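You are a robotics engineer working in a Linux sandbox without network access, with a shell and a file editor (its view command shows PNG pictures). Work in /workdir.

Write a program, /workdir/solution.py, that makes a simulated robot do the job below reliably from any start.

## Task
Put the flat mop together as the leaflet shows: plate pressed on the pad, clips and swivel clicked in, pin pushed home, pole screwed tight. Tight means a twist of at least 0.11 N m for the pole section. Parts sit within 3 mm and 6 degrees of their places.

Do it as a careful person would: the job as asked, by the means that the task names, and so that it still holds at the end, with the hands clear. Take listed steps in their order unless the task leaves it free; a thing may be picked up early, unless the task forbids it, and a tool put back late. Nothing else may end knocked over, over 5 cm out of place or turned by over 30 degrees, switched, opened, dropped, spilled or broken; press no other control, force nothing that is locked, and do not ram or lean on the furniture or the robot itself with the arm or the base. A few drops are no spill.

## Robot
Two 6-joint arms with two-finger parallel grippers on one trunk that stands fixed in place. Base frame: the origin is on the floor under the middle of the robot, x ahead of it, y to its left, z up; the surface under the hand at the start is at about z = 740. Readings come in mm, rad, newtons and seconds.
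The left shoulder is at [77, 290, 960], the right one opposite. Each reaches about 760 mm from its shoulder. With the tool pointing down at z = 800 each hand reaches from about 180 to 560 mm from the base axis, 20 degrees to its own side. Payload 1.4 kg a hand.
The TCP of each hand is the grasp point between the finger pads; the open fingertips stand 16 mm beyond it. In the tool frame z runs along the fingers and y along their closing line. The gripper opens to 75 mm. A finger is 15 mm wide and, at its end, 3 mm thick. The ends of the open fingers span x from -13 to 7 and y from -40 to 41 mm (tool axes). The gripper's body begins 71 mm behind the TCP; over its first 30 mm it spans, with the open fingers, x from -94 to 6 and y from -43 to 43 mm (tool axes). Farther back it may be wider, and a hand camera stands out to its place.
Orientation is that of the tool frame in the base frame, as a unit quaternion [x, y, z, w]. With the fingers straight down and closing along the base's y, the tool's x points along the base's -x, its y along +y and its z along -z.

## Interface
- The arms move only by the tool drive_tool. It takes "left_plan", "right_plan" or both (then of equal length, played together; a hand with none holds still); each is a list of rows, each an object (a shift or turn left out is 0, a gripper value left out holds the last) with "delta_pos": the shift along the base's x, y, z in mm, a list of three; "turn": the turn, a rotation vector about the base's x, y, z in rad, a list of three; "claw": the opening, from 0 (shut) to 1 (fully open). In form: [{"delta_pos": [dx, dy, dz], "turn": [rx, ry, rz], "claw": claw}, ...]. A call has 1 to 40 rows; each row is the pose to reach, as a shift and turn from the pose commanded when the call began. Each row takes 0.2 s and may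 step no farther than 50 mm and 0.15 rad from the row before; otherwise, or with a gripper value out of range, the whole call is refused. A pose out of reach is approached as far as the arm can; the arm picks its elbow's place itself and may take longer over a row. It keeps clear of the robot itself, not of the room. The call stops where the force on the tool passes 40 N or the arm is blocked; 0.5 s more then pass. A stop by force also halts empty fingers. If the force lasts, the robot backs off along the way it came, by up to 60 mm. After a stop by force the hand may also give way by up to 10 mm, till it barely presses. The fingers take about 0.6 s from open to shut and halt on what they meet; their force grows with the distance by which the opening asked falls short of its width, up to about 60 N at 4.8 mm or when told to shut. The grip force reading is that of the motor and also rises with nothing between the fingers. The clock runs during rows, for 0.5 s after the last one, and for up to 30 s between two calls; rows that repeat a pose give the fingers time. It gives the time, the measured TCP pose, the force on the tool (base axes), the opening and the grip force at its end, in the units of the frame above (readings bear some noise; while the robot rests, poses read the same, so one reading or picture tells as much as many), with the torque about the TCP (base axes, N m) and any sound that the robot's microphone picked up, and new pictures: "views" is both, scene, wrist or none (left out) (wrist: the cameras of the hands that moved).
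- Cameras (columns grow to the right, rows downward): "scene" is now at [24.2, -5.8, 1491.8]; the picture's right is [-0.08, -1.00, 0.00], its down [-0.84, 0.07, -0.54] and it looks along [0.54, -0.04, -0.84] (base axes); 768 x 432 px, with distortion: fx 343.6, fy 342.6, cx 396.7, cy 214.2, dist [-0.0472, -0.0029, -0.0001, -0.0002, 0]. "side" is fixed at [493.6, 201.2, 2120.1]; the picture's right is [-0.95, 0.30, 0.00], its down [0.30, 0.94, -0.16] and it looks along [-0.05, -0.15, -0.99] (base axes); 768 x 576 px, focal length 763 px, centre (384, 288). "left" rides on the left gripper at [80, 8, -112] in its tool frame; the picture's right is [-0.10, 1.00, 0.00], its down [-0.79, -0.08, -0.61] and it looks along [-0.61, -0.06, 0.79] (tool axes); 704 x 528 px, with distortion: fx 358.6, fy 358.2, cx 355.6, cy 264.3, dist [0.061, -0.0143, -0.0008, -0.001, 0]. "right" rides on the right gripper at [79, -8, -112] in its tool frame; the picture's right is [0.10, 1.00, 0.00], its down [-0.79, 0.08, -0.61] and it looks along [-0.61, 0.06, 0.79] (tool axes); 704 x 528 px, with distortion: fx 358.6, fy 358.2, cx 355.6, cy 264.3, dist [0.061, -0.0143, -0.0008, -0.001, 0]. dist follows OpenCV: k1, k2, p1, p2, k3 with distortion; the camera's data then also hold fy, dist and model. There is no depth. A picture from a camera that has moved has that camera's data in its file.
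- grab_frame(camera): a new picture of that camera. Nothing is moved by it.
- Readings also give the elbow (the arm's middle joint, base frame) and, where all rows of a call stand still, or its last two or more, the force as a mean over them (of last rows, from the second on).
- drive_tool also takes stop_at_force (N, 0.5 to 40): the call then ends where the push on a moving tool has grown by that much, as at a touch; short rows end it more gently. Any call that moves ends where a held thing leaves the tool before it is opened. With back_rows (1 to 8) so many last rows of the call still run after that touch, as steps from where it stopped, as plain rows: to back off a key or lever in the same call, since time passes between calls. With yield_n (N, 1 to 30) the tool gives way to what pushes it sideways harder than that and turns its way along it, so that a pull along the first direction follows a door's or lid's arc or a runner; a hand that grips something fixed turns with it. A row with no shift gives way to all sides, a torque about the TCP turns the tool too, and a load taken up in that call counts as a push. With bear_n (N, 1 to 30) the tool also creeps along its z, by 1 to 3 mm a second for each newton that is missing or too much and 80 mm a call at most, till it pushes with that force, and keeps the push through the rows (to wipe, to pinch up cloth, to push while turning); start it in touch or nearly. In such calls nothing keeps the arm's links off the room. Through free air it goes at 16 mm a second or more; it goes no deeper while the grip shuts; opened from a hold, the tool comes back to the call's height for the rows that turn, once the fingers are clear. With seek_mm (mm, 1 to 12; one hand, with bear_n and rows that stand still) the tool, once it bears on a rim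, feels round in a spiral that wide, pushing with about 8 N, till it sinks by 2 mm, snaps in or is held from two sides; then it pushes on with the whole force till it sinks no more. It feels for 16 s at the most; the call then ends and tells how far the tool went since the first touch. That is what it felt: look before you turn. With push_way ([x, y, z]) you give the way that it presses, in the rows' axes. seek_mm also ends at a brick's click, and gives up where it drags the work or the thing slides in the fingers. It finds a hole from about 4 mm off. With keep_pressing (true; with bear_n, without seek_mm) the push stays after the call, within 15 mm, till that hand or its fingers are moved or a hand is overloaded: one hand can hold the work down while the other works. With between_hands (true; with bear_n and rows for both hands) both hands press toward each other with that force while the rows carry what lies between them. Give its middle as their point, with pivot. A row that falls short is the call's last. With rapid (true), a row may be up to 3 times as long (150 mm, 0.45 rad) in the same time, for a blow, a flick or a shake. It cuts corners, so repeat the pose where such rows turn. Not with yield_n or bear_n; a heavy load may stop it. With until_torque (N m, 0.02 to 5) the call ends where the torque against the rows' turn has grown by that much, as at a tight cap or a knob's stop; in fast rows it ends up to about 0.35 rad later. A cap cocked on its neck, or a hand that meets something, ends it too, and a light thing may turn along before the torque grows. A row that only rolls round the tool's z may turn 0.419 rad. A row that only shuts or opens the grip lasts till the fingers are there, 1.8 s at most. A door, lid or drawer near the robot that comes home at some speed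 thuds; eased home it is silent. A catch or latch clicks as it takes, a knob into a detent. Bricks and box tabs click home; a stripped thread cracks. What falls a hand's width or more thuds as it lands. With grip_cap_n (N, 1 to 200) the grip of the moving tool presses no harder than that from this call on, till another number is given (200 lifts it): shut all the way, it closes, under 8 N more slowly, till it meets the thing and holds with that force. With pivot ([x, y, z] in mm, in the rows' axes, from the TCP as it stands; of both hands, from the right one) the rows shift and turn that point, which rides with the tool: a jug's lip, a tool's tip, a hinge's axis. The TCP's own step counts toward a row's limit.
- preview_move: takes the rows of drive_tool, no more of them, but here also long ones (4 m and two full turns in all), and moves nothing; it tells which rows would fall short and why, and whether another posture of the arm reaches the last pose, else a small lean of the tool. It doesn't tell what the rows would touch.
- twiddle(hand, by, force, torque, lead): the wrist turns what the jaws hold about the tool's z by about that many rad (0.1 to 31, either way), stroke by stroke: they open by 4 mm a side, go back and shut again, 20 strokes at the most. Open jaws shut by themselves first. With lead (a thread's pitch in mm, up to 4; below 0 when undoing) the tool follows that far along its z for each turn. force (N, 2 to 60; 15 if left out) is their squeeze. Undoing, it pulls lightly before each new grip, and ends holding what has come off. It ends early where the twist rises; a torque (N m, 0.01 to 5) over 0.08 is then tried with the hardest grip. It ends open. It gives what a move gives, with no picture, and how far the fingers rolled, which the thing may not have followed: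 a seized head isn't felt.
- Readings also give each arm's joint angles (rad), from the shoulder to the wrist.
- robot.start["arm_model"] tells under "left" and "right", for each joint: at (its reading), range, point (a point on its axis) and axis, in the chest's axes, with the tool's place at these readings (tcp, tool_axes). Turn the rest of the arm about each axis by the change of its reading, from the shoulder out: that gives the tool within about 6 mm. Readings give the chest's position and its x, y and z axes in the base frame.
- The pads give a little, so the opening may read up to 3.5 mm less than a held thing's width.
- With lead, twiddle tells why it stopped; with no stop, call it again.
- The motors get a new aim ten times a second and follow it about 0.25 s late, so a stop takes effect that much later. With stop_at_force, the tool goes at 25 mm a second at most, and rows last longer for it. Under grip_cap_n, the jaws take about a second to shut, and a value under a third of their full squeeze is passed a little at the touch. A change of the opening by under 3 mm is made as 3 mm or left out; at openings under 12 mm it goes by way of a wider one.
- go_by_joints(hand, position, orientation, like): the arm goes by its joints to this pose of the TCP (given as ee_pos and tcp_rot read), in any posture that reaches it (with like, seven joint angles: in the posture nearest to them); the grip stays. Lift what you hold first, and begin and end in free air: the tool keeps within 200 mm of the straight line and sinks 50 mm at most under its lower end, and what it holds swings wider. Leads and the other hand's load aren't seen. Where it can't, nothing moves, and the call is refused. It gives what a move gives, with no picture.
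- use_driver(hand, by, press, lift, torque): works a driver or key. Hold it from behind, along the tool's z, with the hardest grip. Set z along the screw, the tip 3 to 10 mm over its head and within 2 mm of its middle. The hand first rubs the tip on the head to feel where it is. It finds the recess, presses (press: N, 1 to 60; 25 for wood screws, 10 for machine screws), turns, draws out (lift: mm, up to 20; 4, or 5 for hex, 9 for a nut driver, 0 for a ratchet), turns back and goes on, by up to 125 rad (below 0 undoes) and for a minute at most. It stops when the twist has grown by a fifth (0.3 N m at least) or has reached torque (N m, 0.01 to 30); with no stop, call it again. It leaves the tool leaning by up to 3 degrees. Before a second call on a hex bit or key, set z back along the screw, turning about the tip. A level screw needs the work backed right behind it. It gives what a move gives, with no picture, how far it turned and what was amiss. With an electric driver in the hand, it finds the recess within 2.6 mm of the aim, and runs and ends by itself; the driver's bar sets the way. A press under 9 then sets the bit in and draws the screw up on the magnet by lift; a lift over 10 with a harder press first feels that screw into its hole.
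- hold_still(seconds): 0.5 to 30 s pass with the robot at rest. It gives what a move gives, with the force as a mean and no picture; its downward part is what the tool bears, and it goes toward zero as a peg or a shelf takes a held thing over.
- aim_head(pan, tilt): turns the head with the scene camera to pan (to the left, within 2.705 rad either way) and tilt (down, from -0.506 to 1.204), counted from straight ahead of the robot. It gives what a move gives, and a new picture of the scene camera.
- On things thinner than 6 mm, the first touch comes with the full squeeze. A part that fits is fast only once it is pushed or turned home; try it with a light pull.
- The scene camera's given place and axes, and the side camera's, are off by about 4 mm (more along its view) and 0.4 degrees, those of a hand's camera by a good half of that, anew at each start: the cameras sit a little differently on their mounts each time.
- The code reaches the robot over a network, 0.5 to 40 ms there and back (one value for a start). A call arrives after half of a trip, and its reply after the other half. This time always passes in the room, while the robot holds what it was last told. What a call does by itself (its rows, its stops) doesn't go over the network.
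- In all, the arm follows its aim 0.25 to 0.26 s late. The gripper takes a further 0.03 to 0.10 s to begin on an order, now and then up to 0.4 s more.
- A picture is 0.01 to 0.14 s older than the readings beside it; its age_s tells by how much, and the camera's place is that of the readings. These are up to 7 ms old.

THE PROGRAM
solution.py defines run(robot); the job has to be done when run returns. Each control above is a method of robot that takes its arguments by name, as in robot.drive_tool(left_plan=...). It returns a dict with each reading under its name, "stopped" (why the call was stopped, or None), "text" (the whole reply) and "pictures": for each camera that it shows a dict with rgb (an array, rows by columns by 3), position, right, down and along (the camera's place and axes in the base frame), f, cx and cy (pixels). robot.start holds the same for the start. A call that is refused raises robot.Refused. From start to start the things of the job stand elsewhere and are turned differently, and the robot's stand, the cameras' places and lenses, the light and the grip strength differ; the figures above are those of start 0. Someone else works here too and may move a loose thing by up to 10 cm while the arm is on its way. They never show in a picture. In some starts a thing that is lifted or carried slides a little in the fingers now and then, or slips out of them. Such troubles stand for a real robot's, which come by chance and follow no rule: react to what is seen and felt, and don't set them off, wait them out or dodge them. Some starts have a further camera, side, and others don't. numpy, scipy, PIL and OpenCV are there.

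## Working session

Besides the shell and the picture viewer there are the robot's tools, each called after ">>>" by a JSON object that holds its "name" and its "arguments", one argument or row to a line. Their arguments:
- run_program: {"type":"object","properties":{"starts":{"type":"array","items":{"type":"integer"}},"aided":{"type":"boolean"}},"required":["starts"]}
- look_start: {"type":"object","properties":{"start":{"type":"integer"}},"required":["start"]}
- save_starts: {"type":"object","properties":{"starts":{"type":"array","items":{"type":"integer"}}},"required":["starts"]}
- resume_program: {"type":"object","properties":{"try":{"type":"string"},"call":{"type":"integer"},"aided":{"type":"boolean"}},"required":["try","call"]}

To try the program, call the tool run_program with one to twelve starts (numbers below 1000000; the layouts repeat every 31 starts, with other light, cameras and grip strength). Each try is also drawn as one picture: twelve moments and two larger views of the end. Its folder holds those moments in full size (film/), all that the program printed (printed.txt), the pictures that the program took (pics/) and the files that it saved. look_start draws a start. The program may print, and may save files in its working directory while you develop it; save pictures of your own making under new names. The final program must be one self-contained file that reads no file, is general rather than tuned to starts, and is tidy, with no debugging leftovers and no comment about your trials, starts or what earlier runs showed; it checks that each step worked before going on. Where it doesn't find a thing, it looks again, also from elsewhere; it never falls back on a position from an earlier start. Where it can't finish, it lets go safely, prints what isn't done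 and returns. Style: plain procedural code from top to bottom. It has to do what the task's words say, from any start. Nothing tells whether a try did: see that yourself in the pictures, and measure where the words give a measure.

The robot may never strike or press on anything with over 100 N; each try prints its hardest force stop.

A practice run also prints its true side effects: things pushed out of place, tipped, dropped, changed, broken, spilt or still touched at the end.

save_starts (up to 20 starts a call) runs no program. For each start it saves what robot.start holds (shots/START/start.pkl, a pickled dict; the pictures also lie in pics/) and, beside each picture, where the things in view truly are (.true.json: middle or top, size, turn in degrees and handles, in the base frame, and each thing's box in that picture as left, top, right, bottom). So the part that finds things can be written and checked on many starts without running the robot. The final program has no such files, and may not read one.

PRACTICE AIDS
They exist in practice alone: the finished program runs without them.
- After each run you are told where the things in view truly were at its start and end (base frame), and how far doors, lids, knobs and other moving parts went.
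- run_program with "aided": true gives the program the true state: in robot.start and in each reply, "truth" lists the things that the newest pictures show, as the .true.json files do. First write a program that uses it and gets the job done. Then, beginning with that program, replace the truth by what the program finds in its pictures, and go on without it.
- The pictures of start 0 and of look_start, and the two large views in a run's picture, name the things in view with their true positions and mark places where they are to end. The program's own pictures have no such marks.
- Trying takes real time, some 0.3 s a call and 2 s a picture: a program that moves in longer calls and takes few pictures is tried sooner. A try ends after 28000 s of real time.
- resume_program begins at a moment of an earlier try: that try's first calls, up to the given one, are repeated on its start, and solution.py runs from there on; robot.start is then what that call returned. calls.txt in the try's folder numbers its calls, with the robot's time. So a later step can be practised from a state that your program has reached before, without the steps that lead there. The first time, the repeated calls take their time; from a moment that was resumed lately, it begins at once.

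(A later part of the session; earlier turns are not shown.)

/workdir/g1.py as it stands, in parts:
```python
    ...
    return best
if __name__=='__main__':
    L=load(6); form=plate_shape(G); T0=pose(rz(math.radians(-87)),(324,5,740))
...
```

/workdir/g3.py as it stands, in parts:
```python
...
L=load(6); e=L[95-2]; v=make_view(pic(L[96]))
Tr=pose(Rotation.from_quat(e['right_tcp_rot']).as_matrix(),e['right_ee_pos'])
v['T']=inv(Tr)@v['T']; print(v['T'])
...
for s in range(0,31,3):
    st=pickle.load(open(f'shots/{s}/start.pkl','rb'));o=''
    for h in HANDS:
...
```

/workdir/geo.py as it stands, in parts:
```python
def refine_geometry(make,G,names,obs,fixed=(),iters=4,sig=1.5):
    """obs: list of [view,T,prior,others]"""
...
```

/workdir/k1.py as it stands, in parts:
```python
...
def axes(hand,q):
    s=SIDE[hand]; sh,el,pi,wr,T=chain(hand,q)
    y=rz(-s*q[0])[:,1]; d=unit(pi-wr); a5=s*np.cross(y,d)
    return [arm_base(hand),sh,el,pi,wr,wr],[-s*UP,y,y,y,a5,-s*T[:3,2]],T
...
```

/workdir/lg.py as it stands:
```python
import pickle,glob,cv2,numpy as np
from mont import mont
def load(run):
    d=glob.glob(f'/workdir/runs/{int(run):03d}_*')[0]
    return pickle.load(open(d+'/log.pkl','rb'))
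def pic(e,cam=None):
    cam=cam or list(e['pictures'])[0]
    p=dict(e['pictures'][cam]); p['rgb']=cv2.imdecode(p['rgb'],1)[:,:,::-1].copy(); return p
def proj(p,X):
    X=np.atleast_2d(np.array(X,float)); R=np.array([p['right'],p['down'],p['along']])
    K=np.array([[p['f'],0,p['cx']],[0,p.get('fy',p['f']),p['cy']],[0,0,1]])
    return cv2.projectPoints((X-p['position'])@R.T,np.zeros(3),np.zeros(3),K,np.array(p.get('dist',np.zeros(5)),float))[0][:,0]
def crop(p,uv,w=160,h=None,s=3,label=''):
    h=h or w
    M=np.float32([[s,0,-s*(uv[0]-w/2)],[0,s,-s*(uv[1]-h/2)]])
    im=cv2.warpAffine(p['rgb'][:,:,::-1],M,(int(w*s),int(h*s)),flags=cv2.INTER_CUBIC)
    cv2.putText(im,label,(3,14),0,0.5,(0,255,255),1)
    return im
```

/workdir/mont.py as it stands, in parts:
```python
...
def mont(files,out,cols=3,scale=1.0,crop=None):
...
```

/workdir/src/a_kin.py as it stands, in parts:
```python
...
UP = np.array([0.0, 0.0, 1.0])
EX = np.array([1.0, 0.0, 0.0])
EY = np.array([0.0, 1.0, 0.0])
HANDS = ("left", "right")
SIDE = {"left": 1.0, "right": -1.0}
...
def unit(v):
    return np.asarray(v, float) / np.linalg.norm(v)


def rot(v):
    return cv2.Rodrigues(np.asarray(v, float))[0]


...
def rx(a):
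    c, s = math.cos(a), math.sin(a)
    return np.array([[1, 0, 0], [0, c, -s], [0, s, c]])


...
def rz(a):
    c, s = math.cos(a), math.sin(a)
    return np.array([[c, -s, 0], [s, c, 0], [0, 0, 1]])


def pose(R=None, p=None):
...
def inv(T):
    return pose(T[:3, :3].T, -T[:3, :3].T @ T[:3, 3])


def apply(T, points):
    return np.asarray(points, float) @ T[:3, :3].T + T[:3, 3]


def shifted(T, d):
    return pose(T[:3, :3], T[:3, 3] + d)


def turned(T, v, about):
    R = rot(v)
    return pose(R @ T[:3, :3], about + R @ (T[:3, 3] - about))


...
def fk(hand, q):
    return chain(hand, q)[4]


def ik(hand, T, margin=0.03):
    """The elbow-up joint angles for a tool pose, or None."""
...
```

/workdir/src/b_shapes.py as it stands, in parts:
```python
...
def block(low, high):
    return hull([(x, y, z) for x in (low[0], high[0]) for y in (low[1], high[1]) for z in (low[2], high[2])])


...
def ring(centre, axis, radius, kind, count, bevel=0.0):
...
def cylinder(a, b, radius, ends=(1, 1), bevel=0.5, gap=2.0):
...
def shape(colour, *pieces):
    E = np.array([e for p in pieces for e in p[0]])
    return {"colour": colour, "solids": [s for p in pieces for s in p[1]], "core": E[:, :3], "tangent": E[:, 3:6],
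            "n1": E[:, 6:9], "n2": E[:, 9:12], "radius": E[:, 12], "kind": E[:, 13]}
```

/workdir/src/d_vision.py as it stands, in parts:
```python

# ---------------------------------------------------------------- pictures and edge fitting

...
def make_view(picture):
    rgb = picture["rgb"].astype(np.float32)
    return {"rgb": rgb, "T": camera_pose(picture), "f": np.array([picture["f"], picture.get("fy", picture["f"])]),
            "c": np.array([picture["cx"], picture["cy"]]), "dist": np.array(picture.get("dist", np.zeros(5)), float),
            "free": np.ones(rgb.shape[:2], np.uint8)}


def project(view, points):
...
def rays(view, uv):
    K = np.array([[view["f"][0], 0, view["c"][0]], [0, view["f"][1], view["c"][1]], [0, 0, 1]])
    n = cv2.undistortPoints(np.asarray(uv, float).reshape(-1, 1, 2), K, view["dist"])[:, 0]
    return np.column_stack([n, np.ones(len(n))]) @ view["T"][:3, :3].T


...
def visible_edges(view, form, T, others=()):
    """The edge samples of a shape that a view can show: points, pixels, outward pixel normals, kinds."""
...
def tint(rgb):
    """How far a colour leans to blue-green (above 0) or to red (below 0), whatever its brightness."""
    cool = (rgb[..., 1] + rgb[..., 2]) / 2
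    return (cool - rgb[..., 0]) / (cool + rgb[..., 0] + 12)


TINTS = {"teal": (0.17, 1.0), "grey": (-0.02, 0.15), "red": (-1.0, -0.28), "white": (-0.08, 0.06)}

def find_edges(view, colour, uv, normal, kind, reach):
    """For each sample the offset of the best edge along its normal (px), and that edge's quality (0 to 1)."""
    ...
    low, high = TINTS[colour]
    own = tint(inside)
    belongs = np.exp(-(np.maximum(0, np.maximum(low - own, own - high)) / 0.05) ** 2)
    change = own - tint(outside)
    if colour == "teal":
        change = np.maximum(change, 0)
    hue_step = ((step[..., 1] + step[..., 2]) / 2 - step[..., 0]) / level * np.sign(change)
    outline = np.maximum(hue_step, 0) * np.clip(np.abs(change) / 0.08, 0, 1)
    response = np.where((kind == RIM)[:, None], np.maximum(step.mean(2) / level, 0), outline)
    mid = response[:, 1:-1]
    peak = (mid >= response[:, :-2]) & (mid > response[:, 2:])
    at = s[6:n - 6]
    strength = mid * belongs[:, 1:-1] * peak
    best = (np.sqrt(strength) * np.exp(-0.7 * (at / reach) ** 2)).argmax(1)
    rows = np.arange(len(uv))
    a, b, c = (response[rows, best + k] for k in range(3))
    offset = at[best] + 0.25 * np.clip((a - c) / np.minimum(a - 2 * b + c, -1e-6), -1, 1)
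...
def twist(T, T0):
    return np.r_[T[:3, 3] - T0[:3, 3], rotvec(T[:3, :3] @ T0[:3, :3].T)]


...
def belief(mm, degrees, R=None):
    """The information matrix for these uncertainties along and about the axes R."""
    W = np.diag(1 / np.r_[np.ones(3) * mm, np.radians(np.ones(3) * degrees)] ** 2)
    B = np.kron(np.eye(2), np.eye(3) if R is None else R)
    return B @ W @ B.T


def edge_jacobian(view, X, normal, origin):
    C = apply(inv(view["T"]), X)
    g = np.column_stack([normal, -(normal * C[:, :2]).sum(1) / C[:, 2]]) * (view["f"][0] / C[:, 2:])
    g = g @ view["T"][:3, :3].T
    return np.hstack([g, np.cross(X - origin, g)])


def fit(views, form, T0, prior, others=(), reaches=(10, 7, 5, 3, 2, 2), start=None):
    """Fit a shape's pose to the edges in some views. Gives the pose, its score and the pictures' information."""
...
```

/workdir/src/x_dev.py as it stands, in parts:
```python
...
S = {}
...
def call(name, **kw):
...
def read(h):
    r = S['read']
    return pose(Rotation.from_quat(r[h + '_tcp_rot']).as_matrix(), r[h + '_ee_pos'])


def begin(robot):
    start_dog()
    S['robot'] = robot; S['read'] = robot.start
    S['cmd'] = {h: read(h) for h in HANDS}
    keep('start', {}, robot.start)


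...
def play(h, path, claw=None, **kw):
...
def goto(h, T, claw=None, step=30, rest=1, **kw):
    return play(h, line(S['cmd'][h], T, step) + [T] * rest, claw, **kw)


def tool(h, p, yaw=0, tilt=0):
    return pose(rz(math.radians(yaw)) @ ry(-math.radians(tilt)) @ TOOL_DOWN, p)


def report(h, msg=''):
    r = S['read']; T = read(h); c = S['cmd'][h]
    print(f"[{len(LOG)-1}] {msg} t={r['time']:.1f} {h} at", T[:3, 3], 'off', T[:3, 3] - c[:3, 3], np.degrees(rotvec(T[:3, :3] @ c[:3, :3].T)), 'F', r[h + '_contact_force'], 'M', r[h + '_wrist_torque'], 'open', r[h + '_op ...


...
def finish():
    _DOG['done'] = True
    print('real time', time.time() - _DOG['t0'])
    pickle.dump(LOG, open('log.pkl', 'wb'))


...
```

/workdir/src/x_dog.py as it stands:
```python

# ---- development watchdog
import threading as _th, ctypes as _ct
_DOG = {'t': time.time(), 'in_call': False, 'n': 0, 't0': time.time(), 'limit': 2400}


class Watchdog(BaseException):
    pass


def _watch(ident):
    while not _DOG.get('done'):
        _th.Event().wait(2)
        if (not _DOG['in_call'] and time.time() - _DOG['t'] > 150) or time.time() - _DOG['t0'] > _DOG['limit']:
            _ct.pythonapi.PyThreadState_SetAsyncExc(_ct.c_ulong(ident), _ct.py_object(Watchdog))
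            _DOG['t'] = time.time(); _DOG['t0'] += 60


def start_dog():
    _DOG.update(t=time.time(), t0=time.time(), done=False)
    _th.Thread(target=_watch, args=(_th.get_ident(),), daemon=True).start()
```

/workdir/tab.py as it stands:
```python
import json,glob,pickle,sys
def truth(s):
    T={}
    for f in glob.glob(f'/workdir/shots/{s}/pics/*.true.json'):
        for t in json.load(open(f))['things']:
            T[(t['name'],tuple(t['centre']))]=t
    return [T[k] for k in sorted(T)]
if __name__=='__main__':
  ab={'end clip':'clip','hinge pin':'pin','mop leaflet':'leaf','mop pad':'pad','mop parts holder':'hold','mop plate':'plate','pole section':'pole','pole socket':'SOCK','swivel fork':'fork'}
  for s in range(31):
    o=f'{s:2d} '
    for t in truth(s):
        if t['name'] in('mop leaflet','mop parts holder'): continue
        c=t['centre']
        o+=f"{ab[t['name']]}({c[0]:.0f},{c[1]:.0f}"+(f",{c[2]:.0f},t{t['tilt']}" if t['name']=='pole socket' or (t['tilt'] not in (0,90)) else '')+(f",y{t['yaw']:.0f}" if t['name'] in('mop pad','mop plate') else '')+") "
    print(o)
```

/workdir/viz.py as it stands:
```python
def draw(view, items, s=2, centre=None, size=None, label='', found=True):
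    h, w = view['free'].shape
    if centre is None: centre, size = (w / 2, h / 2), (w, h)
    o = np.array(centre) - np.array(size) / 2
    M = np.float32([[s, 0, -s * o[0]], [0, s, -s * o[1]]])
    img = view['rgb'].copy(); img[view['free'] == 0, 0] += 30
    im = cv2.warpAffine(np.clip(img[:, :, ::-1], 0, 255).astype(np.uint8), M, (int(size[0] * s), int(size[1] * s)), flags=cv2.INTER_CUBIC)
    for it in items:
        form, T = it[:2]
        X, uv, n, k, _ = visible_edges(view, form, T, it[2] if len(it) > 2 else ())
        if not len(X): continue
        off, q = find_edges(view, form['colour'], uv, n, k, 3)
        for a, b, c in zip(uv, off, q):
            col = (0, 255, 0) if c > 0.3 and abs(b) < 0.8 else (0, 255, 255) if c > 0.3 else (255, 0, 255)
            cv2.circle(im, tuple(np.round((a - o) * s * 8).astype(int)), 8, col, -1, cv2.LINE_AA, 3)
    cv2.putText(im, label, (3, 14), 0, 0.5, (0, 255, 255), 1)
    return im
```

```bash
cd /workdir; python3 - <<'E'
s=open('src/d_vision.py').read()
s=s.replace('"white": (-0.08, 0.06)}','"white": (-0.08, 0.06), "dark": (-0.1, 0.15)}')
s=s.replace("""np.maximum(step.mean(2) / level, 0), outline)""","""np.maximum(step.mean(2) / level * (-1 if colour == "dark" else 1), 0), outline)""")
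open('src/d_vision.py','w').write(s)
E
cat > g4.py <<'E'
exec(open('g1.py').read().rsplit('if __name__',1)[0]); exec(open('geo.py').read())
def hand_shape(g,hand,opening=75):
    nx,y0,z0,y1,z1,y2,z2,x3,x4,z4,x5,rz_,ry_,rx_=g
    E=[];s0=-SIDE[hand]; eye=unit((1,0,-1))
    def seg(a,b,out,n):
        a,b=np.array(a,float),np.array(b,float);t=unit(b-a)
        return [np.r_[a+(b-a)*k,t,eye,out,0,RIM] for k in np.linspace(0.12,0.88,n)]
    for s in (-1,1):
        P=lambda x,y,z:(x,s*(opening/2+y),z)
        E+=seg(P(nx,y0,z0),P(nx,y1,z1),s*EY,12)+seg(P(nx,y1,z1),P(nx,y2,z2),s*EY,20)
        E+=seg(P(x3,0,z0),P(x4,0,z4),-s*EY,10)+seg(P(x4,0,z4),P(x5,0,-30),-s*EY,14)+seg(P(nx,0,z0),P(x3,0,z0),-s*EY,5)
        E+=seg(P(nx,0.5,z0),P(nx,y0-0.5,z0),UP,3)
    P=lambda x,y,z:(x,s0*(y-opening/2),z)
    E+=seg(P(rx_,14,rz_),P(rx_,29,rz_),UP,14)+seg(P(rx_,ry_,-66),P(rx_,ry_,-72),s0*EY,6)
    return shape('dark',(E,[]))
G=np.array([5,2.5,16,8,-9,24,-48,-5,-19,3,-40,-62,33,5.])
names='nx y0 z0 y1 z1 y2 z2 x3 x4 z4 x5 rz ry rx'.split()
MOUNT={'left':pose(rot(np.radians([-28.41,-31.33,91.76])),(79.7,7.7,-112.3)),'right':pose(rot(np.radians([-30.55,-27.71,81.10])),(79.7,-7.6,-110.8))}
if __name__=='__main__':
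    V=[]
    for s in range(31):
        st=pickle.load(open(f'shots/{s}/start.pkl','rb'))
        for h in HANDS:
            Tr=pose(Rotation.from_quat(st[h+'_tcp_rot']).as_matrix(),st[h+'_ee_pos']); v=make_view(st['pictures'][h]); v['T']=inv(Tr)@v['T']; V.append((h,v))
    pickle.dump([v['T'] for h,v in V],open('g4.pkl','wb'))
    for it in range(4):
        A=np.zeros((len(G),)*2);b=np.zeros(len(G));D=[];SC=[];ims=[]
        for h,v in V:
            form=hand_shape(G,h); prior=belief(2.2,0.25)
            r=fit([v],form,np.eye(4),prior,reaches=(14,14,10,7,5,3,2,2)); T=r['T']; D.append(twist(T,np.eye(4))); SC.append(r['score'])
            X,uv,nn,k,idx=visible_edges(v,form,T); off,q=find_edges(v,'dark',uv,nn,k,3); J=edge_jacobian(v,X,nn,T[:3,3])
            K=np.column_stack([(J[:,:3]*(hand_shape(G+1e-3*e,h)['core'][idx]-form['core'][idx])).sum(1)/1e-3 for e in np.eye(len(G))])
            w=q/(1+(off/1.5)**2)**2; H=J.T@(J*w[:,None])+prior; C=J.T@(K*w[:,None])
            A+=K.T@(K*w[:,None])-C.T@np.linalg.solve(H,C); b+=K.T@(w*off)-C.T@np.linalg.solve(H,J.T@(w*off)-prior@D[-1])
            if len(ims)<4: ims.append(draw(v,[(form,T)],1.2,(350,350),(640,330)))
        G=G+np.linalg.solve(A+np.eye(len(G))/4,b); D=np.array(D)*[1,1,1,57.3,57.3,57.3]
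        print(G,np.mean(SC),np.min(SC)); print(D[::2].mean(0),D[1::2].mean(0),D.std(0))
    mont(ims,'v/a.png',2); print(D[42:44])
E
python3 g4.py
```

```text
[  6.24   2.85  14.97   7.6  -11.69  22.52 -47.54  -4.58 -16.79   1.41 -37.97 -63.34  33.04   5.72] 0.708338125158619 0.645000293143444
[ 0.34 -0.37 -1.79  0.03  0.04  0.01] [ 1.1  -0.03 -0.87  0.02  0.03 -0.05] [1.79 1.86 1.93 0.1  0.02 0.08]
[  6.47   2.77  14.72   7.5  -12.03  21.86 -46.51  -4.5  -16.37   1.67 -37.24 -63.64  33.03   5.95] 0.8987295358948231 0.8081756798421716
[-0.24 -0.33 -0.58  0.02 -0.01 -0.03] [ 0.52 -0.08  0.36  0.05 -0.    0.02] [1.79 1.86 1.93 0.12 0.12 0.08]
[  6.52   2.75  14.67   7.48 -12.11  21.38 -45.48  -4.48 -16.53   1.43 -36.99 -63.72  33.02   6.07] 0.9054373795258169 0.8099967669826509
[-0.34 -0.32 -0.38  0.02 -0.02 -0.05] [ 0.42 -0.09  0.56  0.04 -0.02  0.03] [1.79 1.85 1.93 0.12 0.12 0.09]
[  6.54   2.74  14.66   7.48 -12.14  20.93 -44.43  -4.48 -16.63   1.3  -36.91 -63.79  33.02   6.15] 0.9057472366830516 0.808667731455931
[-0.37 -0.32 -0.35  0.02 -0.02 -0.05] [ 0.39 -0.09  0.59  0.04 -0.02  0.03] [1.79 1.85 1.93 0.11 0.12 0.09]
[[-0.79 -2.36 -3.96 -0.11 -0.13  0.06]
 [ 2.31 -1.32 -1.68  0.13  0.01 -0.04]]
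```

View /workdir/v/a.png

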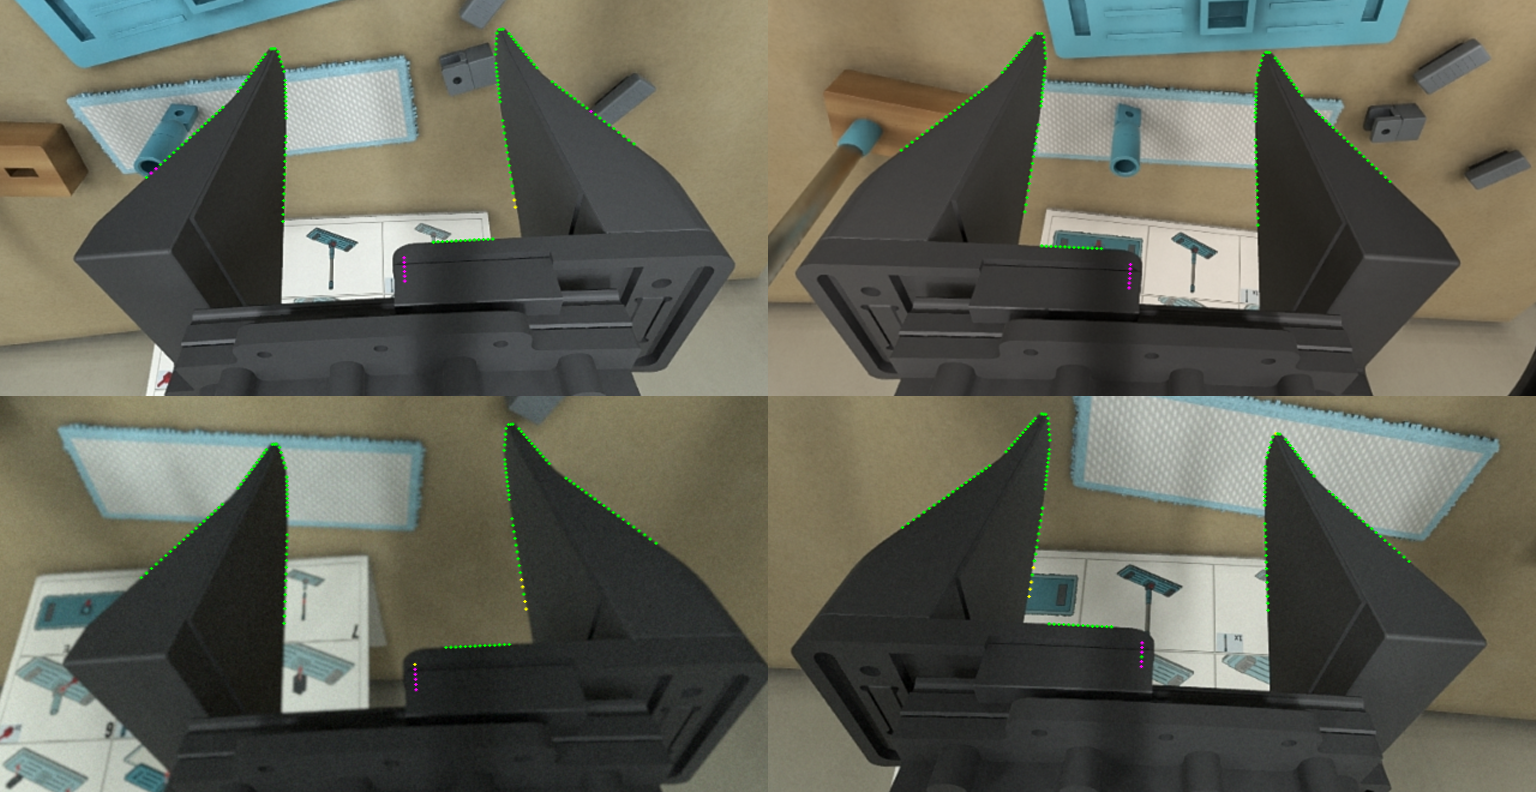

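```bash
cd /workdir; cat > g5.py <<'E'
exec(open('g1.py').read().rsplit('if __name__',1)[0]); exec(open('geo.py').read())
def fork_shape(g):
    hx,hy,zb,zt,gap,hz,hr,b1,b2=g
    return shape('grey',box((-hx,-hy,0),(hx,hy,zb),b1),box((-hx,gap,zb),(hx,hy,zt),b2),box((-hx,-hy,zb),(hx,-gap,zt),b2),
        ring((0,hy,hz),EY,hr,RIM,16),ring((0,-hy,hz),-EY,hr,RIM,16))
def clip_shape(g):
    hx,hy,z0,z1,b=g
    return shape('grey',box((-hx,-hy,z0),(hx,hy,z1),b),([],[block((-7,-22,0),(7,22,z0))]))
def pin_shape(g):
    h,l,r,tip,b,b2=g
    return shape('red',box((-h,-l,-h),(h,0,h),b),cylinder((0,0,0),(0,tip,0),r,(0,1),b2))
def mask_of(v,colour):
    t=tint(cv2.GaussianBlur(v['rgb'],(0,0),1)); lo,hi=TINTS[colour]
    return ((t>lo)&(t<hi)&(v['free']>0)).astype(np.uint8)
def centre_on(v,form,T):
    m=mask_of(v,form['colour']); n,lab,st,c=cv2.connectedComponentsWithStats(cv2.morphologyEx(m,cv2.MORPH_OPEN,np.ones((5,5))))
    P=apply(T,np.vstack([s['points'] for s in form['solids']])); u=project(v,[P.mean(0)])[0]
    k=1+np.argmin(np.linalg.norm(c[1:]-u,axis=1)+1e3*(st[1:,4]<400))
    a,b=unit(rays(v,[u])[0]),unit(rays(v,[c[k]])[0]); return turned(T,np.cross(a,b),v['T'][:3,3])
def collect(L,idx,form,Ts):
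    obs=[]
    for i in idx:
        v=make_view(pic(L[i]))
        best=None
        for T in Ts:
            T=centre_on(v,form,T); r=fit([v],form,T,belief(15,5),reaches=(10,10,7,7,5,3,2,2))
            if best is None or r['score']>best['score']: best=r
        obs.append([v,best['T'],belief(15,5),()])
    return obs
def show(obs,form):
    return [draw(o[0],[(form,o[1])],2,project(o[0],[apply(o[1],form['core'].mean(0))])[0],(170,150)) for o in obs]
if __name__=='__main__':
    L=load(4); ims=[]
    g=[17,13,24,51,6.5,39,4.2,1.5,2]; R=rz(math.radians(-98))@rx(math.pi/2)
    Ts=[pose(Q,np.array([401,316,753])-Q@[0,0,25.5]) for Q in (R,rz(math.pi)@R)]
    obs=collect(L,(7,9,11,13,15,17),fork_shape(g),Ts)
    g=refine_geometry(fork_shape,g,'hx hy zb zt gap hz hr b1 b2'.split(),obs,fixed=('zt','ob','rb')); ims+=show(obs,fork_shape(g))
    g=[13,31,10,22,2.5]
    obs=collect(L,(19,21,23,25),clip_shape(g),[pose(rz(math.radians(169)),(257,278,740))])+collect(L,(13,),clip_shape(g),[pose(rz(math.radians(-16)),(443,195,740))])
    g=refine_geometry(clip_shape,g,'hx hy z0 z1 b'.split(),obs,fixed=('hy','z1','ob','rb')); ims+=show(obs,clip_shape(g))
    g=[8,20,3.7,33,1.5,1.5]; R=rz(math.radians(109))
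    obs=collect(L,(43,45,47,49),pin_shape(g),[pose(Q,np.array([314,-385,748])-Q@[0,6.5,0]) for Q in (R,rz(math.pi)@R)])
    g=refine_geometry(pin_shape,g,'h l r tip b b2'.split(),obs,fixed=('h','ob','rb')); ims+=show(obs,pin_shape(g))
    mont(ims,'v/a.png',4)
E
python3 g5.py
```

```text
hx=17.02±0.06 hy=13.01±0.14 zb=24.67±1.08 zt=51.00±0.00 gap=6.64±0.25 hz=39.17±0.13 hr=4.30±0.06 b1=1.56±0.38 b2=0.70±0.37 ob=0.00±0.00 rb=0.00±0.00 score 0.82 0.75
hx=12.90±0.14 hy=31.00±0.00 z0=7.37±0.49 z1=22.00±0.00 b=2.85±0.67 ob=0.00±0.00 rb=0.00±0.00 score 0.795 0.75
h=8.00±0.00 l=21.65±0.60 r=4.03±0.11 tip=33.08±0.83 b=2.06±0.75 b2=2.03±1.16 ob=-0.00±0.00 rb=0.00±0.00 score 0.942 0.9
```

View /workdir/v/a.png

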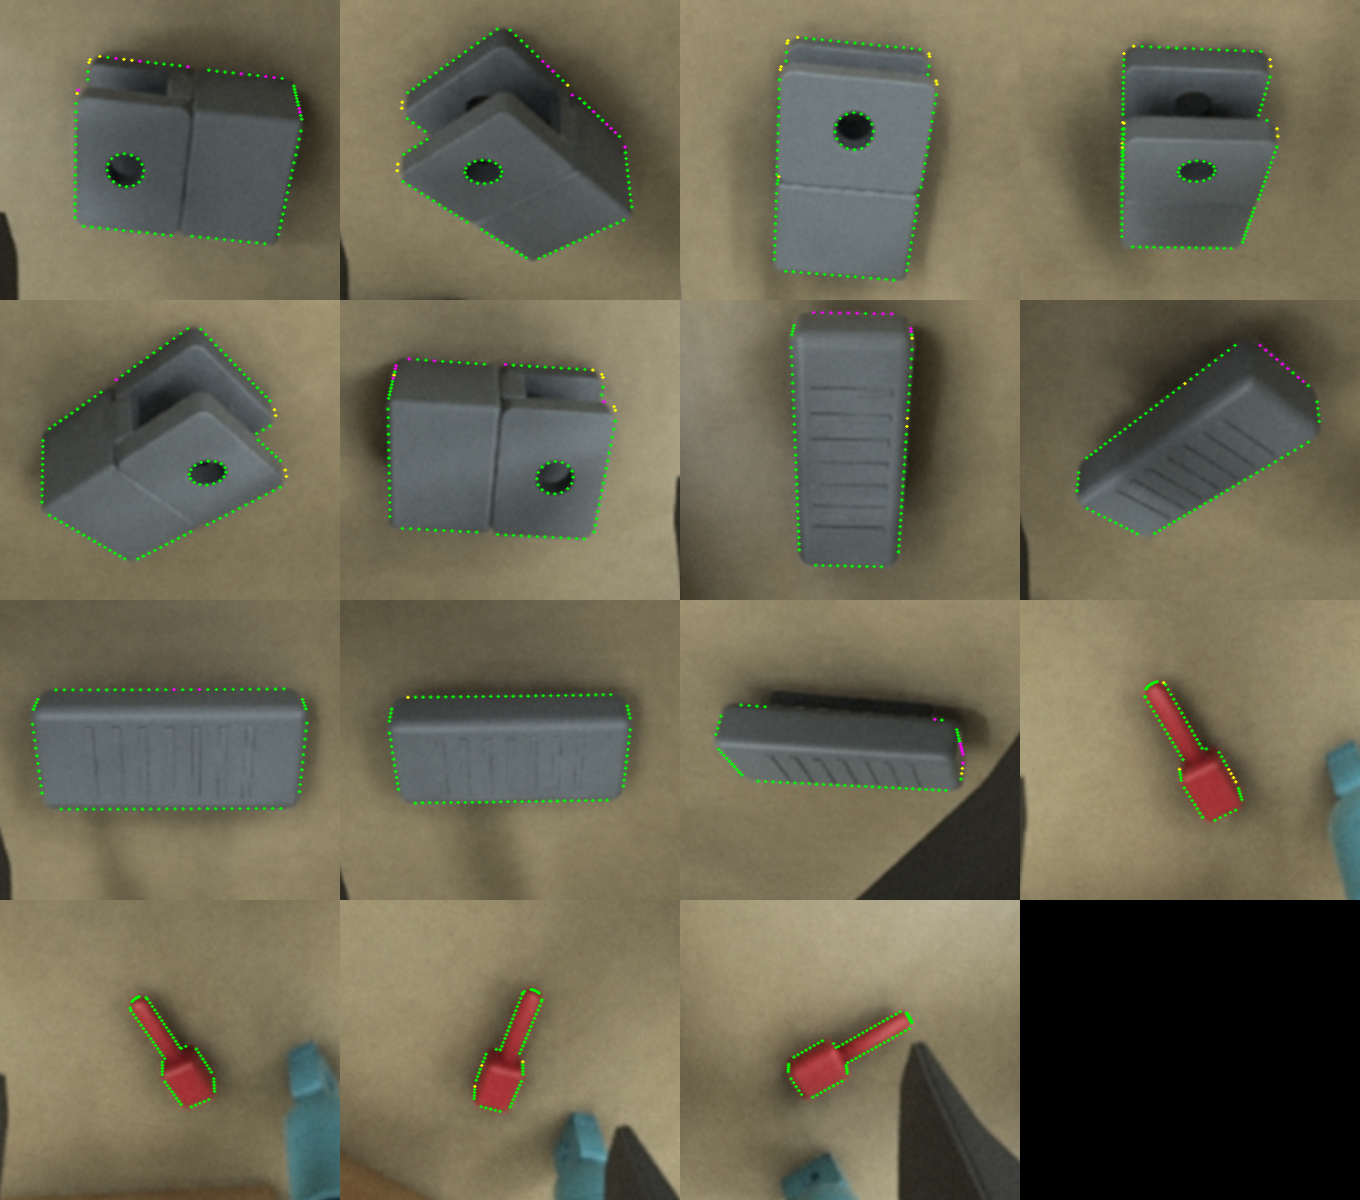

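```bash
cd /workdir; cat > src/e3.py <<'E'

def run(robot):
    begin(robot)
    try:
        h = 'left'
        T = tool(h, (400, 230, 790), -30)
        goto(h, shifted(T, (0, 0, 100)), 0); goto(h, T, rest=3); report(h)
        S['tag'] = 'steps'
        for ax in (EX, EY, UP):
            for k in list(range(1, 9)) + list(range(7, -1, -1)):
                play(h, [shifted(T, ax * k * 1.5)] * 2); report(h, f'step {k}')
        S['tag'] = 'creep'
        for i in range(3):
            S['read'] = call('hold_still', seconds=2); report(h, 'hold')
        S['tag'] = 'dither'
        q = ik(h, T)
        for tgt in ((0, 0, 0), (1, 0, 0), (2, 0, 0), (2, 1, 0), (2, 2, 0), (1, 1, 0), (0, 0, 0), (0, 0, 1)):
            q = ik(h, shifted(T, tgt))
            a = np.radians([0.4, 1.0, -1.0, 0.6, 0.7, 0.7])
            play(h, [fk(h, q + a * s) for s in (1.3, -1.2, 1.1, -1.0, 0.8, -0.6, 0.3, 0)]); report(h, f'dither {tgt}')
        S['tag'] = 'push'
        for z in (770, 760, 750, 745, 740, 735, 730, 720, 710, 700, 720, 740, 760, 790):
            r = goto(h, tool(h, (400, 230, z), -30), step=5, rest=2); report(h, f'push {z}')
        goto(h, tool(h, (400, 230, 775), -30), step=5, rest=2)
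        r = play(h, [tool(h, (400, 230, z), -30) for z in range(772, 730, -3)], stop_at_force=4); report(h, 'touch'); print(r['text'])
        r = play(h, [S['cmd'][h]] * 10, bear_n=15); report(h, 'bear'); print(r['text'])
        r = play(h, [S['cmd'][h]] * 2); report(h, 'after'); 
        r = play(h, [S['cmd'][h]] * 10, bear_n=25, keep_pressing=True); report(h, 'bear'); print(r['text'])
        S['read'] = call('hold_still', seconds=2); report(h, 'hold')
        r = play(h, [shifted(S['cmd'][h], (0, 0, 30))] * 2); report(h, 'after'); 
    finally:
        finish()
E
cat src/a_kin.py src/x_dog.py src/x_dev.py src/e3.py > solution.py; timeout 100 python3 -u mock.py 2 | tail -1; cat > src/cut.sh <<'E'
E
```

```text
calls 82
```

>>> {"name": "run_program", "arguments": {
  "starts": [2],
  "aided": true
}}

```text
start 2: the program ran to its end; ended at 107 s after 82 calls; force stops 0; side effects: none; picture: runs/007_start2/film.png
truly, at the start (base frame, mm): mop pad middle [504.0, 46.0, 744.0], turned 103.0 degrees; mop plate middle [335.0, -13.0, 752.0], turned -89.0 degrees; pole socket middle [453.0, -73.0, 782.0], turned -118.0 degrees; hinge pin middle [349.0, -328.0, 748.0], turned 83.0 degrees; end clip middle [303.0, 447.0, 751.0], turned 69.0 degrees; end clip middle [559.0, 294.0, 751.0], turned 131.0 degrees; swivel fork middle [436.0, 327.0, 753.0], turned 167.0 degrees; pole section middle [449.0, -341.0, 885.0], turned -117.0 degrees; mop parts holder middle [467.0, -305.0, 758.0], turned -117.0 degrees
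truly, at the end (base frame, mm): mop pad middle [504.0, 46.0, 744.0], turned 103.0 degrees; mop plate middle [335.0, -13.0, 752.0], turned -89.0 degrees; pole socket middle [453.0, -73.0, 782.0], turned -118.0 degrees; hinge pin middle [349.0, -328.0, 748.0], turned 83.0 degrees; end clip middle [303.0, 447.0, 751.0], turned 69.0 degrees; end clip middle [559.0, 294.0, 751.0], turned 131.0 degrees; swivel fork middle [436.0, 327.0, 753.0], turned 167.0 degrees; pole section middle [449.0, -341.0, 885.0], turned -117.0 degrees; mop parts holder middle [467.0, -305.0, 758.0], turned -117.0 degrees; mop leaflet middle [735.0, 98.0, 873.0], turned -86.0 degrees
1.9, -0.5, 14.2] M [0.01, 0.06, -0.03] open 0.0 41.7 
time: 100.0
left_ee_pos: [404.2, 228.6, 752.2]
left_tcp_rot: [0.257, 0.966, 0.001, 0.004]
left_contact_force: [-1.9, -0.5, 14.2]
left_mean force: [-1.58, 0.13, 10.2]
left_wrist_torque: [0.01, 0.06, -0.03]
left_opening: 0.0
left_finger_force: 41.7
left_joint angles: [0.239, 0.742, 0.0, 1.766, 0.627, 1.571, -0.281]
left_elbow: [253.1, 253.1, 1155.0]
right_ee_pos: [304.8, -385.6, 983.3]
right_tcp_rot: [0.001, 1.0, -0.004, -0.004]
right_contact_force: [-0.3, -0.6, -0.1]
right_mean force: [-0.05, -0.01, -0.02]
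right_wrist_torque: [0.04, -0.02, 0.01]
right_opening: 75.0
right_finger_force: 0.0
right_joint angles: [-0.283, 0.115, 0.0, 1.691, 1.34, 1.581, -0.281]
right_elbow: [108.0, -314.0, 1222.0]
left joints allow a turn about the tool's z of: [1.745, -2.443]
chest position: [-0.1, -0.2, 960.0]
chest axes: [[1.0, 0.0, 0.0002], [0.0, 1.0, 0.0001], [-0.0002, -0.0001, 1.0]]
head pan, tilt: [0.033, 1.038]
[79] after t=100.9 left at [404.2 228.6 752.3] off [ 1.1 -1.  -3.7] [0.03 0.11 0.  ] F [-1.2, 0.1, 13.7] M [-0.02, 0.02, 0.02] open 0.0 41.6 
[80] bear t=103.4 left at [404.5 228.5 749.4] off [ 1.4 -1.1 -6.6] [0.24 0.89 0.  ] F [-1.5, -0.2, 23.2] M [-0.08, 0.05, -0.02] open 0.0 41.2 
time: 103.4
left_ee_pos: [404.5, 228.5, 749.4]
left_tcp_rot: [0.257, 0.966, 0.001, -0.003]
left_contact_force: [-1.5, -0.2, 23.2]
left_mean force: [-1.62, -0.18, 21.06]
left_still pressing with: 25
left_wrist_torque: [-0.08, 0.05, -0.02]
left_opening: 0.0
left_finger_force: 41.2
left_joint angles: [0.239, 0.761, 0.0, 1.747, 0.641, 1.573, -0.281]
left_elbow: [256.1, 251.9, 1151.0]
right_ee_pos: [304.8, -385.6, 983.3]
right_tcp_rot: [0.001, 1.0, -0.004, -0.004]
right_contact_force: [-0.7, 0.8, 0.2]
right_mean force: [0.2, 0.07, -0.21]
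right_wrist_torque: [0.02, 0.01, 0.0]
right_opening: 75.0
right_finger_force: 0.0
right_joint angles: [-0.283, 0.115, 0.0, 1.691, 1.34, 1.581, -0.281]
right_elbow: [108.0, -314.0, 1222.0]
left joints allow a turn about the tool's z of: [1.745, -2.443]
chest position: [-0.2, -0.3, 960.0]
chest axes: [[1.0, 0.0, 0.0003], [0.0, 1.0, 0.0002], [-0.0003, -0.0002, 1.0]]
head pan, tilt: [0.033, 1.038]
[81] hold t=105.9 left at [404.5 228.7 749.3] off [ 1.4 -0.9 -6.7] [0.24 0.89 0.  ] F [-1.8, -0.3, 25.1] M [-0.05, 0.04, -0.01] open 0.0 41.4 
[82] after t=106.8 left at [404.8 228.6 753.4] off [  1.7  -1.  -32.6] [0.07 0.69 0.  ] F [1.3, -0.9, 12.6] M [-0.02, 0.04, 0.0] open 0.0 41.6 
real time 42.40658235549927
```

```bash
cd /workdir; cat > k4.py <<'E'
exec(open('k1.py').read().rsplit('if __name__',1)[0])
L=load(7);h='left'
def jac(hand,q):
    P,A,T=axes(hand,q); return np.array([np.r_[np.cross(a,T[:3,3]-p),a] for p,a in zip(P,A)]).T
T0=L[2]['cmd'][h]
for i,e in enumerate(L):
    if i<2 or (18<i<35 and i%2) or (2<i<19 and 0): continue
    q=np.delete(e[h+'_joint angles'],2); qc=ik(h,e['cmd'][h],-.3); J=jac(h,q)
    tau=J.T@np.r_[np.array(e[h+'_contact_force'])/1e3,e[h+'_wrist_torque']]
    print(i,(e['tag'] or '')[:4],(e['cmd'][h][:3,3]-T0[:3,3]).round(1),(np.array(e[h+'_ee_pos'])-T0[:3,3]).round(1),'dq',np.degrees(qc-q).round(1),*(('tau',tau.round(2),'Fz',e[h+'_contact_force'][2]) if i>60 else ()))
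E
python3 k4.py; grep -A3 -i 'STOPPED' runs/007_start2/printed.txt | cut -c1-200; grep -v -E '^(left|right)_(ee|tcp|con|wri|ope|fin|joi|elb)|^chest|^head|^\[|^time' runs/007_start2/printed.txt
```

```text
2  [0. 0. 0.] [ 2.1 -1.1  4.2] dq [ 0.1  0.8 -0.   0.1  0.2 -0.4]
3 step [1.5 0.  0. ] [ 1.1 -0.3  2.2] dq [ 0.   0.6 -0.5  0.3  0.2 -0.4]
4 step [3. 0. 0.] [ 2.9 -0.8  1.6] dq [-0.   0.5 -0.5  0.4  0.2 -0.4]
5 step [4.5 0.  0. ] [ 4.3 -0.5  1.8] dq [-0.   0.8 -0.6  0.5  0.2 -0.4]
6 step [6. 0. 0.] [ 5.9 -0.9  2.2] dq [-0.1  0.7 -0.6  0.5  0.2 -0.4]
7 step [7.5 0.  0. ] [ 7.6 -0.8  1.2] dq [ 0.   0.6 -0.6  0.6  0.2 -0.4]
8 step [9. 0. 0.] [ 8.9 -0.8  1.5] dq [-0.   0.8 -0.7  0.6  0.2 -0.4]
9 step [10.5  0.   0. ] [ 9.9 -0.9  2. ] dq [-0.1  0.8 -0.7  0.6  0.2 -0.4]
10 step [12.  0.  0.] [12.4 -1.3  2.4] dq [-0.1  0.7 -0.5  0.4  0.2 -0.5]
11 step [10.5  0.   0. ] [12.6 -1.3  2.4] dq [-0.1  0.4  0.1  0.2  0.2 -0.4]
12 step [9. 0. 0.] [11.6 -1.3  2.1] dq [-0.   0.1  0.4 -0.   0.2 -0.4]
13 step [7.5 0.  0. ] [ 7.2 -0.4 -0.3] dq [ 0.  -0.1  0.1 -0.1  0.2 -0.3]
14 step [6. 0. 0.] [ 5.5 -1.  -1.6] dq [-0.1 -0.4  0.2 -0.1  0.2 -0.3]
15 step [4.5 0.  0. ] [ 4.2 -0.2 -2.9] dq [-0.  -0.7  0.2 -0.1  0.2 -0.2]
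16 step [3. 0. 0.] [ 1.2  0.2 -4.3] dq [ 0.  -0.8  0.1 -0.1  0.2 -0.2]
17 step [1.5 0.  0. ] [ 0.5  0.5 -4.4] dq [ 0.1 -0.9  0.3 -0.1  0.2 -0.1]
18 step [0. 0. 0.] [-1.8  0.3 -3.8] dq [ 0.1 -0.7  0.2 -0.1  0.2 -0.1]
20 step [0. 3. 0.] [-2.2  1.8 -4.1] dq [-0.2 -0.9  0.2 -0.1  0.1 -0.4]
22 step [0. 6. 0.] [-2.1  4.7 -4.2] dq [-0.2 -0.8  0.1  0.   0.1 -0.4]
24 step [0. 9. 0.] [-2.1  7.1 -4.1] dq [-0.2 -0.8  0.2 -0.1  0.1 -0.4]
26 step [ 0. 12.  0.] [-2.1 10.7 -4.4] dq [-0.1 -0.9  0.3 -0.2  0.1 -0.3]
28 step [0. 9. 0.] [-2.2  9.2 -4.2] dq [ 0.1 -0.8  0.1 -0.1  0.1 -0. ]
30 step [0. 6. 0.] [-2.7  7.7 -4.2] dq [ 0.2 -0.7 -0.1  0.   0.1  0.2]
32 step [0. 3. 0.] [-3.4  4.7 -3.9] dq [ 0.2 -0.6 -0.3  0.1  0.1  0.3]
34 step [0. 0. 0.] [-3.5  1.8 -3.9] dq [ 0.2 -0.4 -0.5  0.2  0.1  0.3]
35 step [0.  0.  1.5] [-3.   1.9 -3.1] dq [ 0.2 -0.5 -0.5  0.4  0.1  0.3]
36 step [0. 0. 3.] [-3.3  1.9 -2.7] dq [ 0.2 -0.7 -0.5  0.4  0.1  0.3]
37 step [0.  0.  4.5] [-2.6  1.9 -1.8] dq [ 0.2 -0.9 -0.4  0.5  0.1  0.3]
38 step [0. 0. 6.] [-3.   1.7 -0.9] dq [ 0.2 -0.9 -0.4  0.6  0.1  0.3]
39 step [0.  0.  7.5] [-3.1  1.8  0.5] dq [ 0.2 -0.9 -0.5  0.5  0.1  0.3]
40 step [0. 0. 9.] [-3.6  1.8  2.6] dq [ 0.2 -0.7 -0.6  0.5  0.1  0.3]
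41 step [ 0.   0.  10.5] [-2.9  1.9  3.9] dq [ 0.2 -0.9 -0.5  0.5  0.1  0.3]
42 step [ 0.  0. 12.] [-3.3  1.8  5.6] dq [ 0.2 -0.8 -0.5  0.5  0.1  0.3]
43 step [ 0.   0.  10.5] [-3.2  1.8  5.5] dq [ 0.2 -0.6 -0.4  0.3  0.1  0.3]
44 step [0. 0. 9.] [-3.   1.7  5.3] dq [ 0.2 -0.5 -0.3  0.1  0.1  0.3]
45 step [0.  0.  7.5] [-2.6  1.4  4.9] dq [ 0.2 -0.4 -0.2 -0.   0.1  0.3]
46 step [0. 0. 6.] [-2.1  1.2  4.6] dq [ 0.2 -0.2 -0.2 -0.2  0.1  0.3]
47 step [0.  0.  4.5] [-0.3  1.   4. ] dq [ 0.2 -0.  -0.1 -0.   0.1  0.3]
48 step [0. 0. 3.] [0.5 0.8 3.9] dq [ 0.2  0.2 -0.  -0.1  0.1  0.3]
49 step [0.  0.  1.5] [1.3 0.4 3.5] dq [ 0.2  0.2  0.1 -0.   0.1  0.3]
50 step [0. 0. 0.] [2.8 0.1 3.2] dq [ 0.2  0.4  0.2 -0.   0.1  0.3]
51 cree [0. 0. 0.] [2.6 0.1 3.1] dq [ 0.2  0.4  0.2 -0.   0.1  0.3]
52 cree [0. 0. 0.] [2.5 0.1 3. ] dq [ 0.2  0.4  0.2 -0.   0.1  0.3]
53 cree [0. 0. 0.] [2.4 0.1 2.9] dq [ 0.2  0.4  0.2 -0.   0.1  0.3]
54 dith [-0.  0.  0.] [-0.6  0.3 -1.5] dq [-0.  -0.3 -0.   0.1 -0.  -0.1]
55 dith [1. 0. 0.] [ 0.2  0.5 -1.4] dq [-0.1 -0.2 -0.2  0.2 -0.2  0. ]
56 dith [2. 0. 0.] [ 0.6 -0.1 -1.2] dq [-0.1 -0.2 -0.1 -0.2 -0.   0.1]
57 dith [ 2.  1. -0.] [ 1.1  0.9 -1.1] dq [-0.1 -0.1 -0.1  0.1  0.1  0.1]
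58 dith [2. 2. 0.] [ 0.   2.  -2.3] dq [-0.1 -0.3 -0.2  0.1 -0.  -0. ]
59 dith [1. 1. 0.] [ 0.2  0.7 -1.9] dq [-0.  -0.3  0.  -0.   0.1 -0. ]
60 dith [-0.  0.  0.] [-1.  -0.9 -1.7] dq [-0.1 -0.3 -0.   0.1  0.1 -0.1]
61 dith [0. 0. 1.] [-0.8  0.  -0.5] dq [-0.  -0.2 -0.1  0.  -0.  -0.1] tau [ 0.14  0.2   0.26  0.12 -0.1   0.02] Fz -0.3
62 push [  0.   0. -20.] [  3.5  -0.6 -15.5] dq [ 0.1  0.6  0.4 -0.3 -0.  -0.1] tau [ 0.2  -0.43 -0.28  0.   -0.06  0.02] Fz 1.2
63 push [  0.   0. -30.] [  2.5  -0.9 -26. ] dq [-0.   0.5  0.3 -0.3 -0.  -0.1] tau [-0.12 -0.2  -0.16 -0.02  0.11 -0.02] Fz 0.5
64 push [  0.   0. -40.] [  3.2  -0.9 -34.5] dq [-0.   0.8  0.3 -0.4 -0.  -0.1] tau [ 0.09 -0.88 -0.51  0.   -0.05  0.01] Fz 2.4
65 push [  0.   0. -45.] [  3.7  -1.2 -35.1] dq [-0.   1.4  0.4 -1.  -0.  -0.1] tau [ 0.06 -1.92 -1.27 -0.11  0.01 -0.01] Fz 5.0
66 push [  0.   0. -50.] [  3.8  -1.6 -35.8] dq [-0.   2.   0.5 -1.7 -0.  -0.1] tau [ 0.16 -2.11 -0.74  0.43 -0.02  0.04] Fz 6.8
67 push [  0.   0. -55.] [  3.9  -1.6 -36.4] dq [-0.   2.7  0.6 -2.4 -0.  -0.2] tau [ 0.07 -2.97 -1.03  0.65  0.03  0.04] Fz 9.7
68 push [  0.   0. -60.] [  3.8  -1.2 -37.3] dq [-0.   3.3  0.6 -3.1 -0.  -0.2] tau [-0.02 -3.2  -0.85  0.9   0.14  0.02] Fz 10.9
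69 push [  0.   0. -70.] [  4.2  -1.2 -38.5] dq [-0.   4.2  1.4 -5.3 -0.  -0.2] tau [ 0.02 -5.61 -2.34  0.89  0.18  0.01] Fz 17.4
70 push [  0.   0. -80.] [  4.3  -1.6 -40. ] dq [-0.   5.2  2.  -7.3 -0.  -0.2] tau [-0.17 -6.8  -2.9   1.01  0.28  0.03] Fz 20.8
71 push [  0.   0. -90.] [  4.1  -1.7 -41.2] dq [-0.   6.3  2.3 -9.2 -0.  -0.2] tau [ 0.38 -8.18 -3.5   1.27  0.08  0.04] Fz 25.1
72 push [  0.   0. -70.] [  4.4  -1.8 -38.5] dq [-0.   3.7  2.4 -6.3 -0.  -0.2] tau [ 0.24 -5.8  -3.15  0.34  0.04  0.04] Fz 16.5
73 push [  0.   0. -50.] [  4.6  -1.3 -36.1] dq [-0.   1.3  1.6 -2.9 -0.  -0.2] tau [ 0.09 -3.38 -2.3  -0.22  0.06  0.  ] Fz 8.7
74 push [  0.   0. -30.] [  3.2  -1.2 -33.3] dq [-0.  -1.   0.8  0.2 -0.  -0.1] tau [ 0.01 -0.21 -0.52 -0.37 -0.01 -0.02] Fz -0.3
75 push [0. 0. 0.] [-3.2  0.5 -6.2] dq [-0.  -1.  -0.2  0.2 -0.  -0.1] tau [-0.11  0.01 -0.17 -0.2   0.08 -0.05] Fz -0.5
76 push [  0.   0. -15.] [  4.   -0.8 -10.1] dq [ 0.1  0.6  0.4 -0.2 -0.  -0.1] tau [-0.04 -0.37 -0.23  0.03  0.01 -0.02] Fz 1.1
77 push [  0.   0. -57.] [  3.1  -0.4 -34. ] dq [ 0.1  3.3  0.8 -3.5 -0.  -0.1] tau [ 0.17  0.17  0.19  0.1  -0.04  0.02] Fz -0.2
78 push [  3.1  -0.4 -34. ] [  4.2  -1.4 -37.8] dq [-0.  -0.9  0.5  0.2  0.1 -0.1] tau [ 0.34 -4.28 -1.41  1.05  0.01  0.03] Fz 14.2
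79 push [  3.1  -0.4 -34. ] [  4.2  -1.4 -37.7] dq [-0.  -0.9  0.5  0.2  0.1 -0.1] tau [ 0.03 -4.27 -1.6   0.86  0.11  0.04] Fz 13.7
80 push [  3.1  -0.4 -34. ] [  4.5  -1.5 -40.6] dq [-0.  -2.   1.6 -0.6 -0.  -0.1] tau [ 0.2  -7.36 -2.87  1.39  0.11  0.02] Fz 23.2
81 push [  3.1  -0.4 -34. ] [  4.5  -1.3 -40.7] dq [-0.  -2.   1.6 -0.6 -0.  -0.1] tau [ 0.24 -7.94 -3.05  1.54  0.14  0.04] Fz 25.1
82 push [ 3.1 -0.4 -4. ] [  4.8  -1.4 -36.6] dq [-0.  -5.2  0.   4.3 -0.  -0.1] tau [ 0.22 -4.44 -2.46  0.23  0.04  0.01] Fz 12.6
STOPPED drive_tool stopped in row 11 (left hand): the force on the tool changed by as much as was asked; the commanded pose now lies on the row's line, as far along as the tool got
[77] touch t=97.4 left at [403.1 229.6 756. ] off [0. 0. 0.] [0. 0. 0.] F [-0.4, -0.4, -0.2] M [0.05, 0.03, 0.0] open 0.0 41.4 
time: 97.4
left_ee_pos: [403.1, 229.6, 756.0]
--
stopped in row 11 (left hand): the force on the tool changed by as much as was asked; the commanded pose now lies on the row's line, as far along as the tool got
[78] bear t=100.0 left at [404.2 228.6 752.2] off [ 1.1 -1.  -3.8] [0.03 0.11 0.  ] F [-1.9, -0.5, 14.2] M [0.01, 0.06, -0.03] open 0.0 41.7 
time: 100.0
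left_ee_pos: [404.2, 228.6, 752.2]
STOPPED drive_tool stopped in row 11 (left hand): the force on the tool changed by as much as was asked; the commanded pose now lies on the row's line, as far along as the tool got
left joints allow a turn about the tool's z of: [1.745, -2.443]
stopped in row 11 (left hand): the force on the tool changed by as much as was asked; the commanded pose now lies on the row's line, as far along as the tool got
left_mean force: [-1.58, 0.13, 10.2]
right_mean force: [-0.05, -0.01, -0.02]
left joints allow a turn about the tool's z of: [1.745, -2.443]
left_mean force: [-1.62, -0.18, 21.06]
left_still pressing with: 25
right_mean force: [0.2, 0.07, -0.21]
left joints allow a turn about the tool's z of: [1.745, -2.443]
real time 42.40658235549927
```

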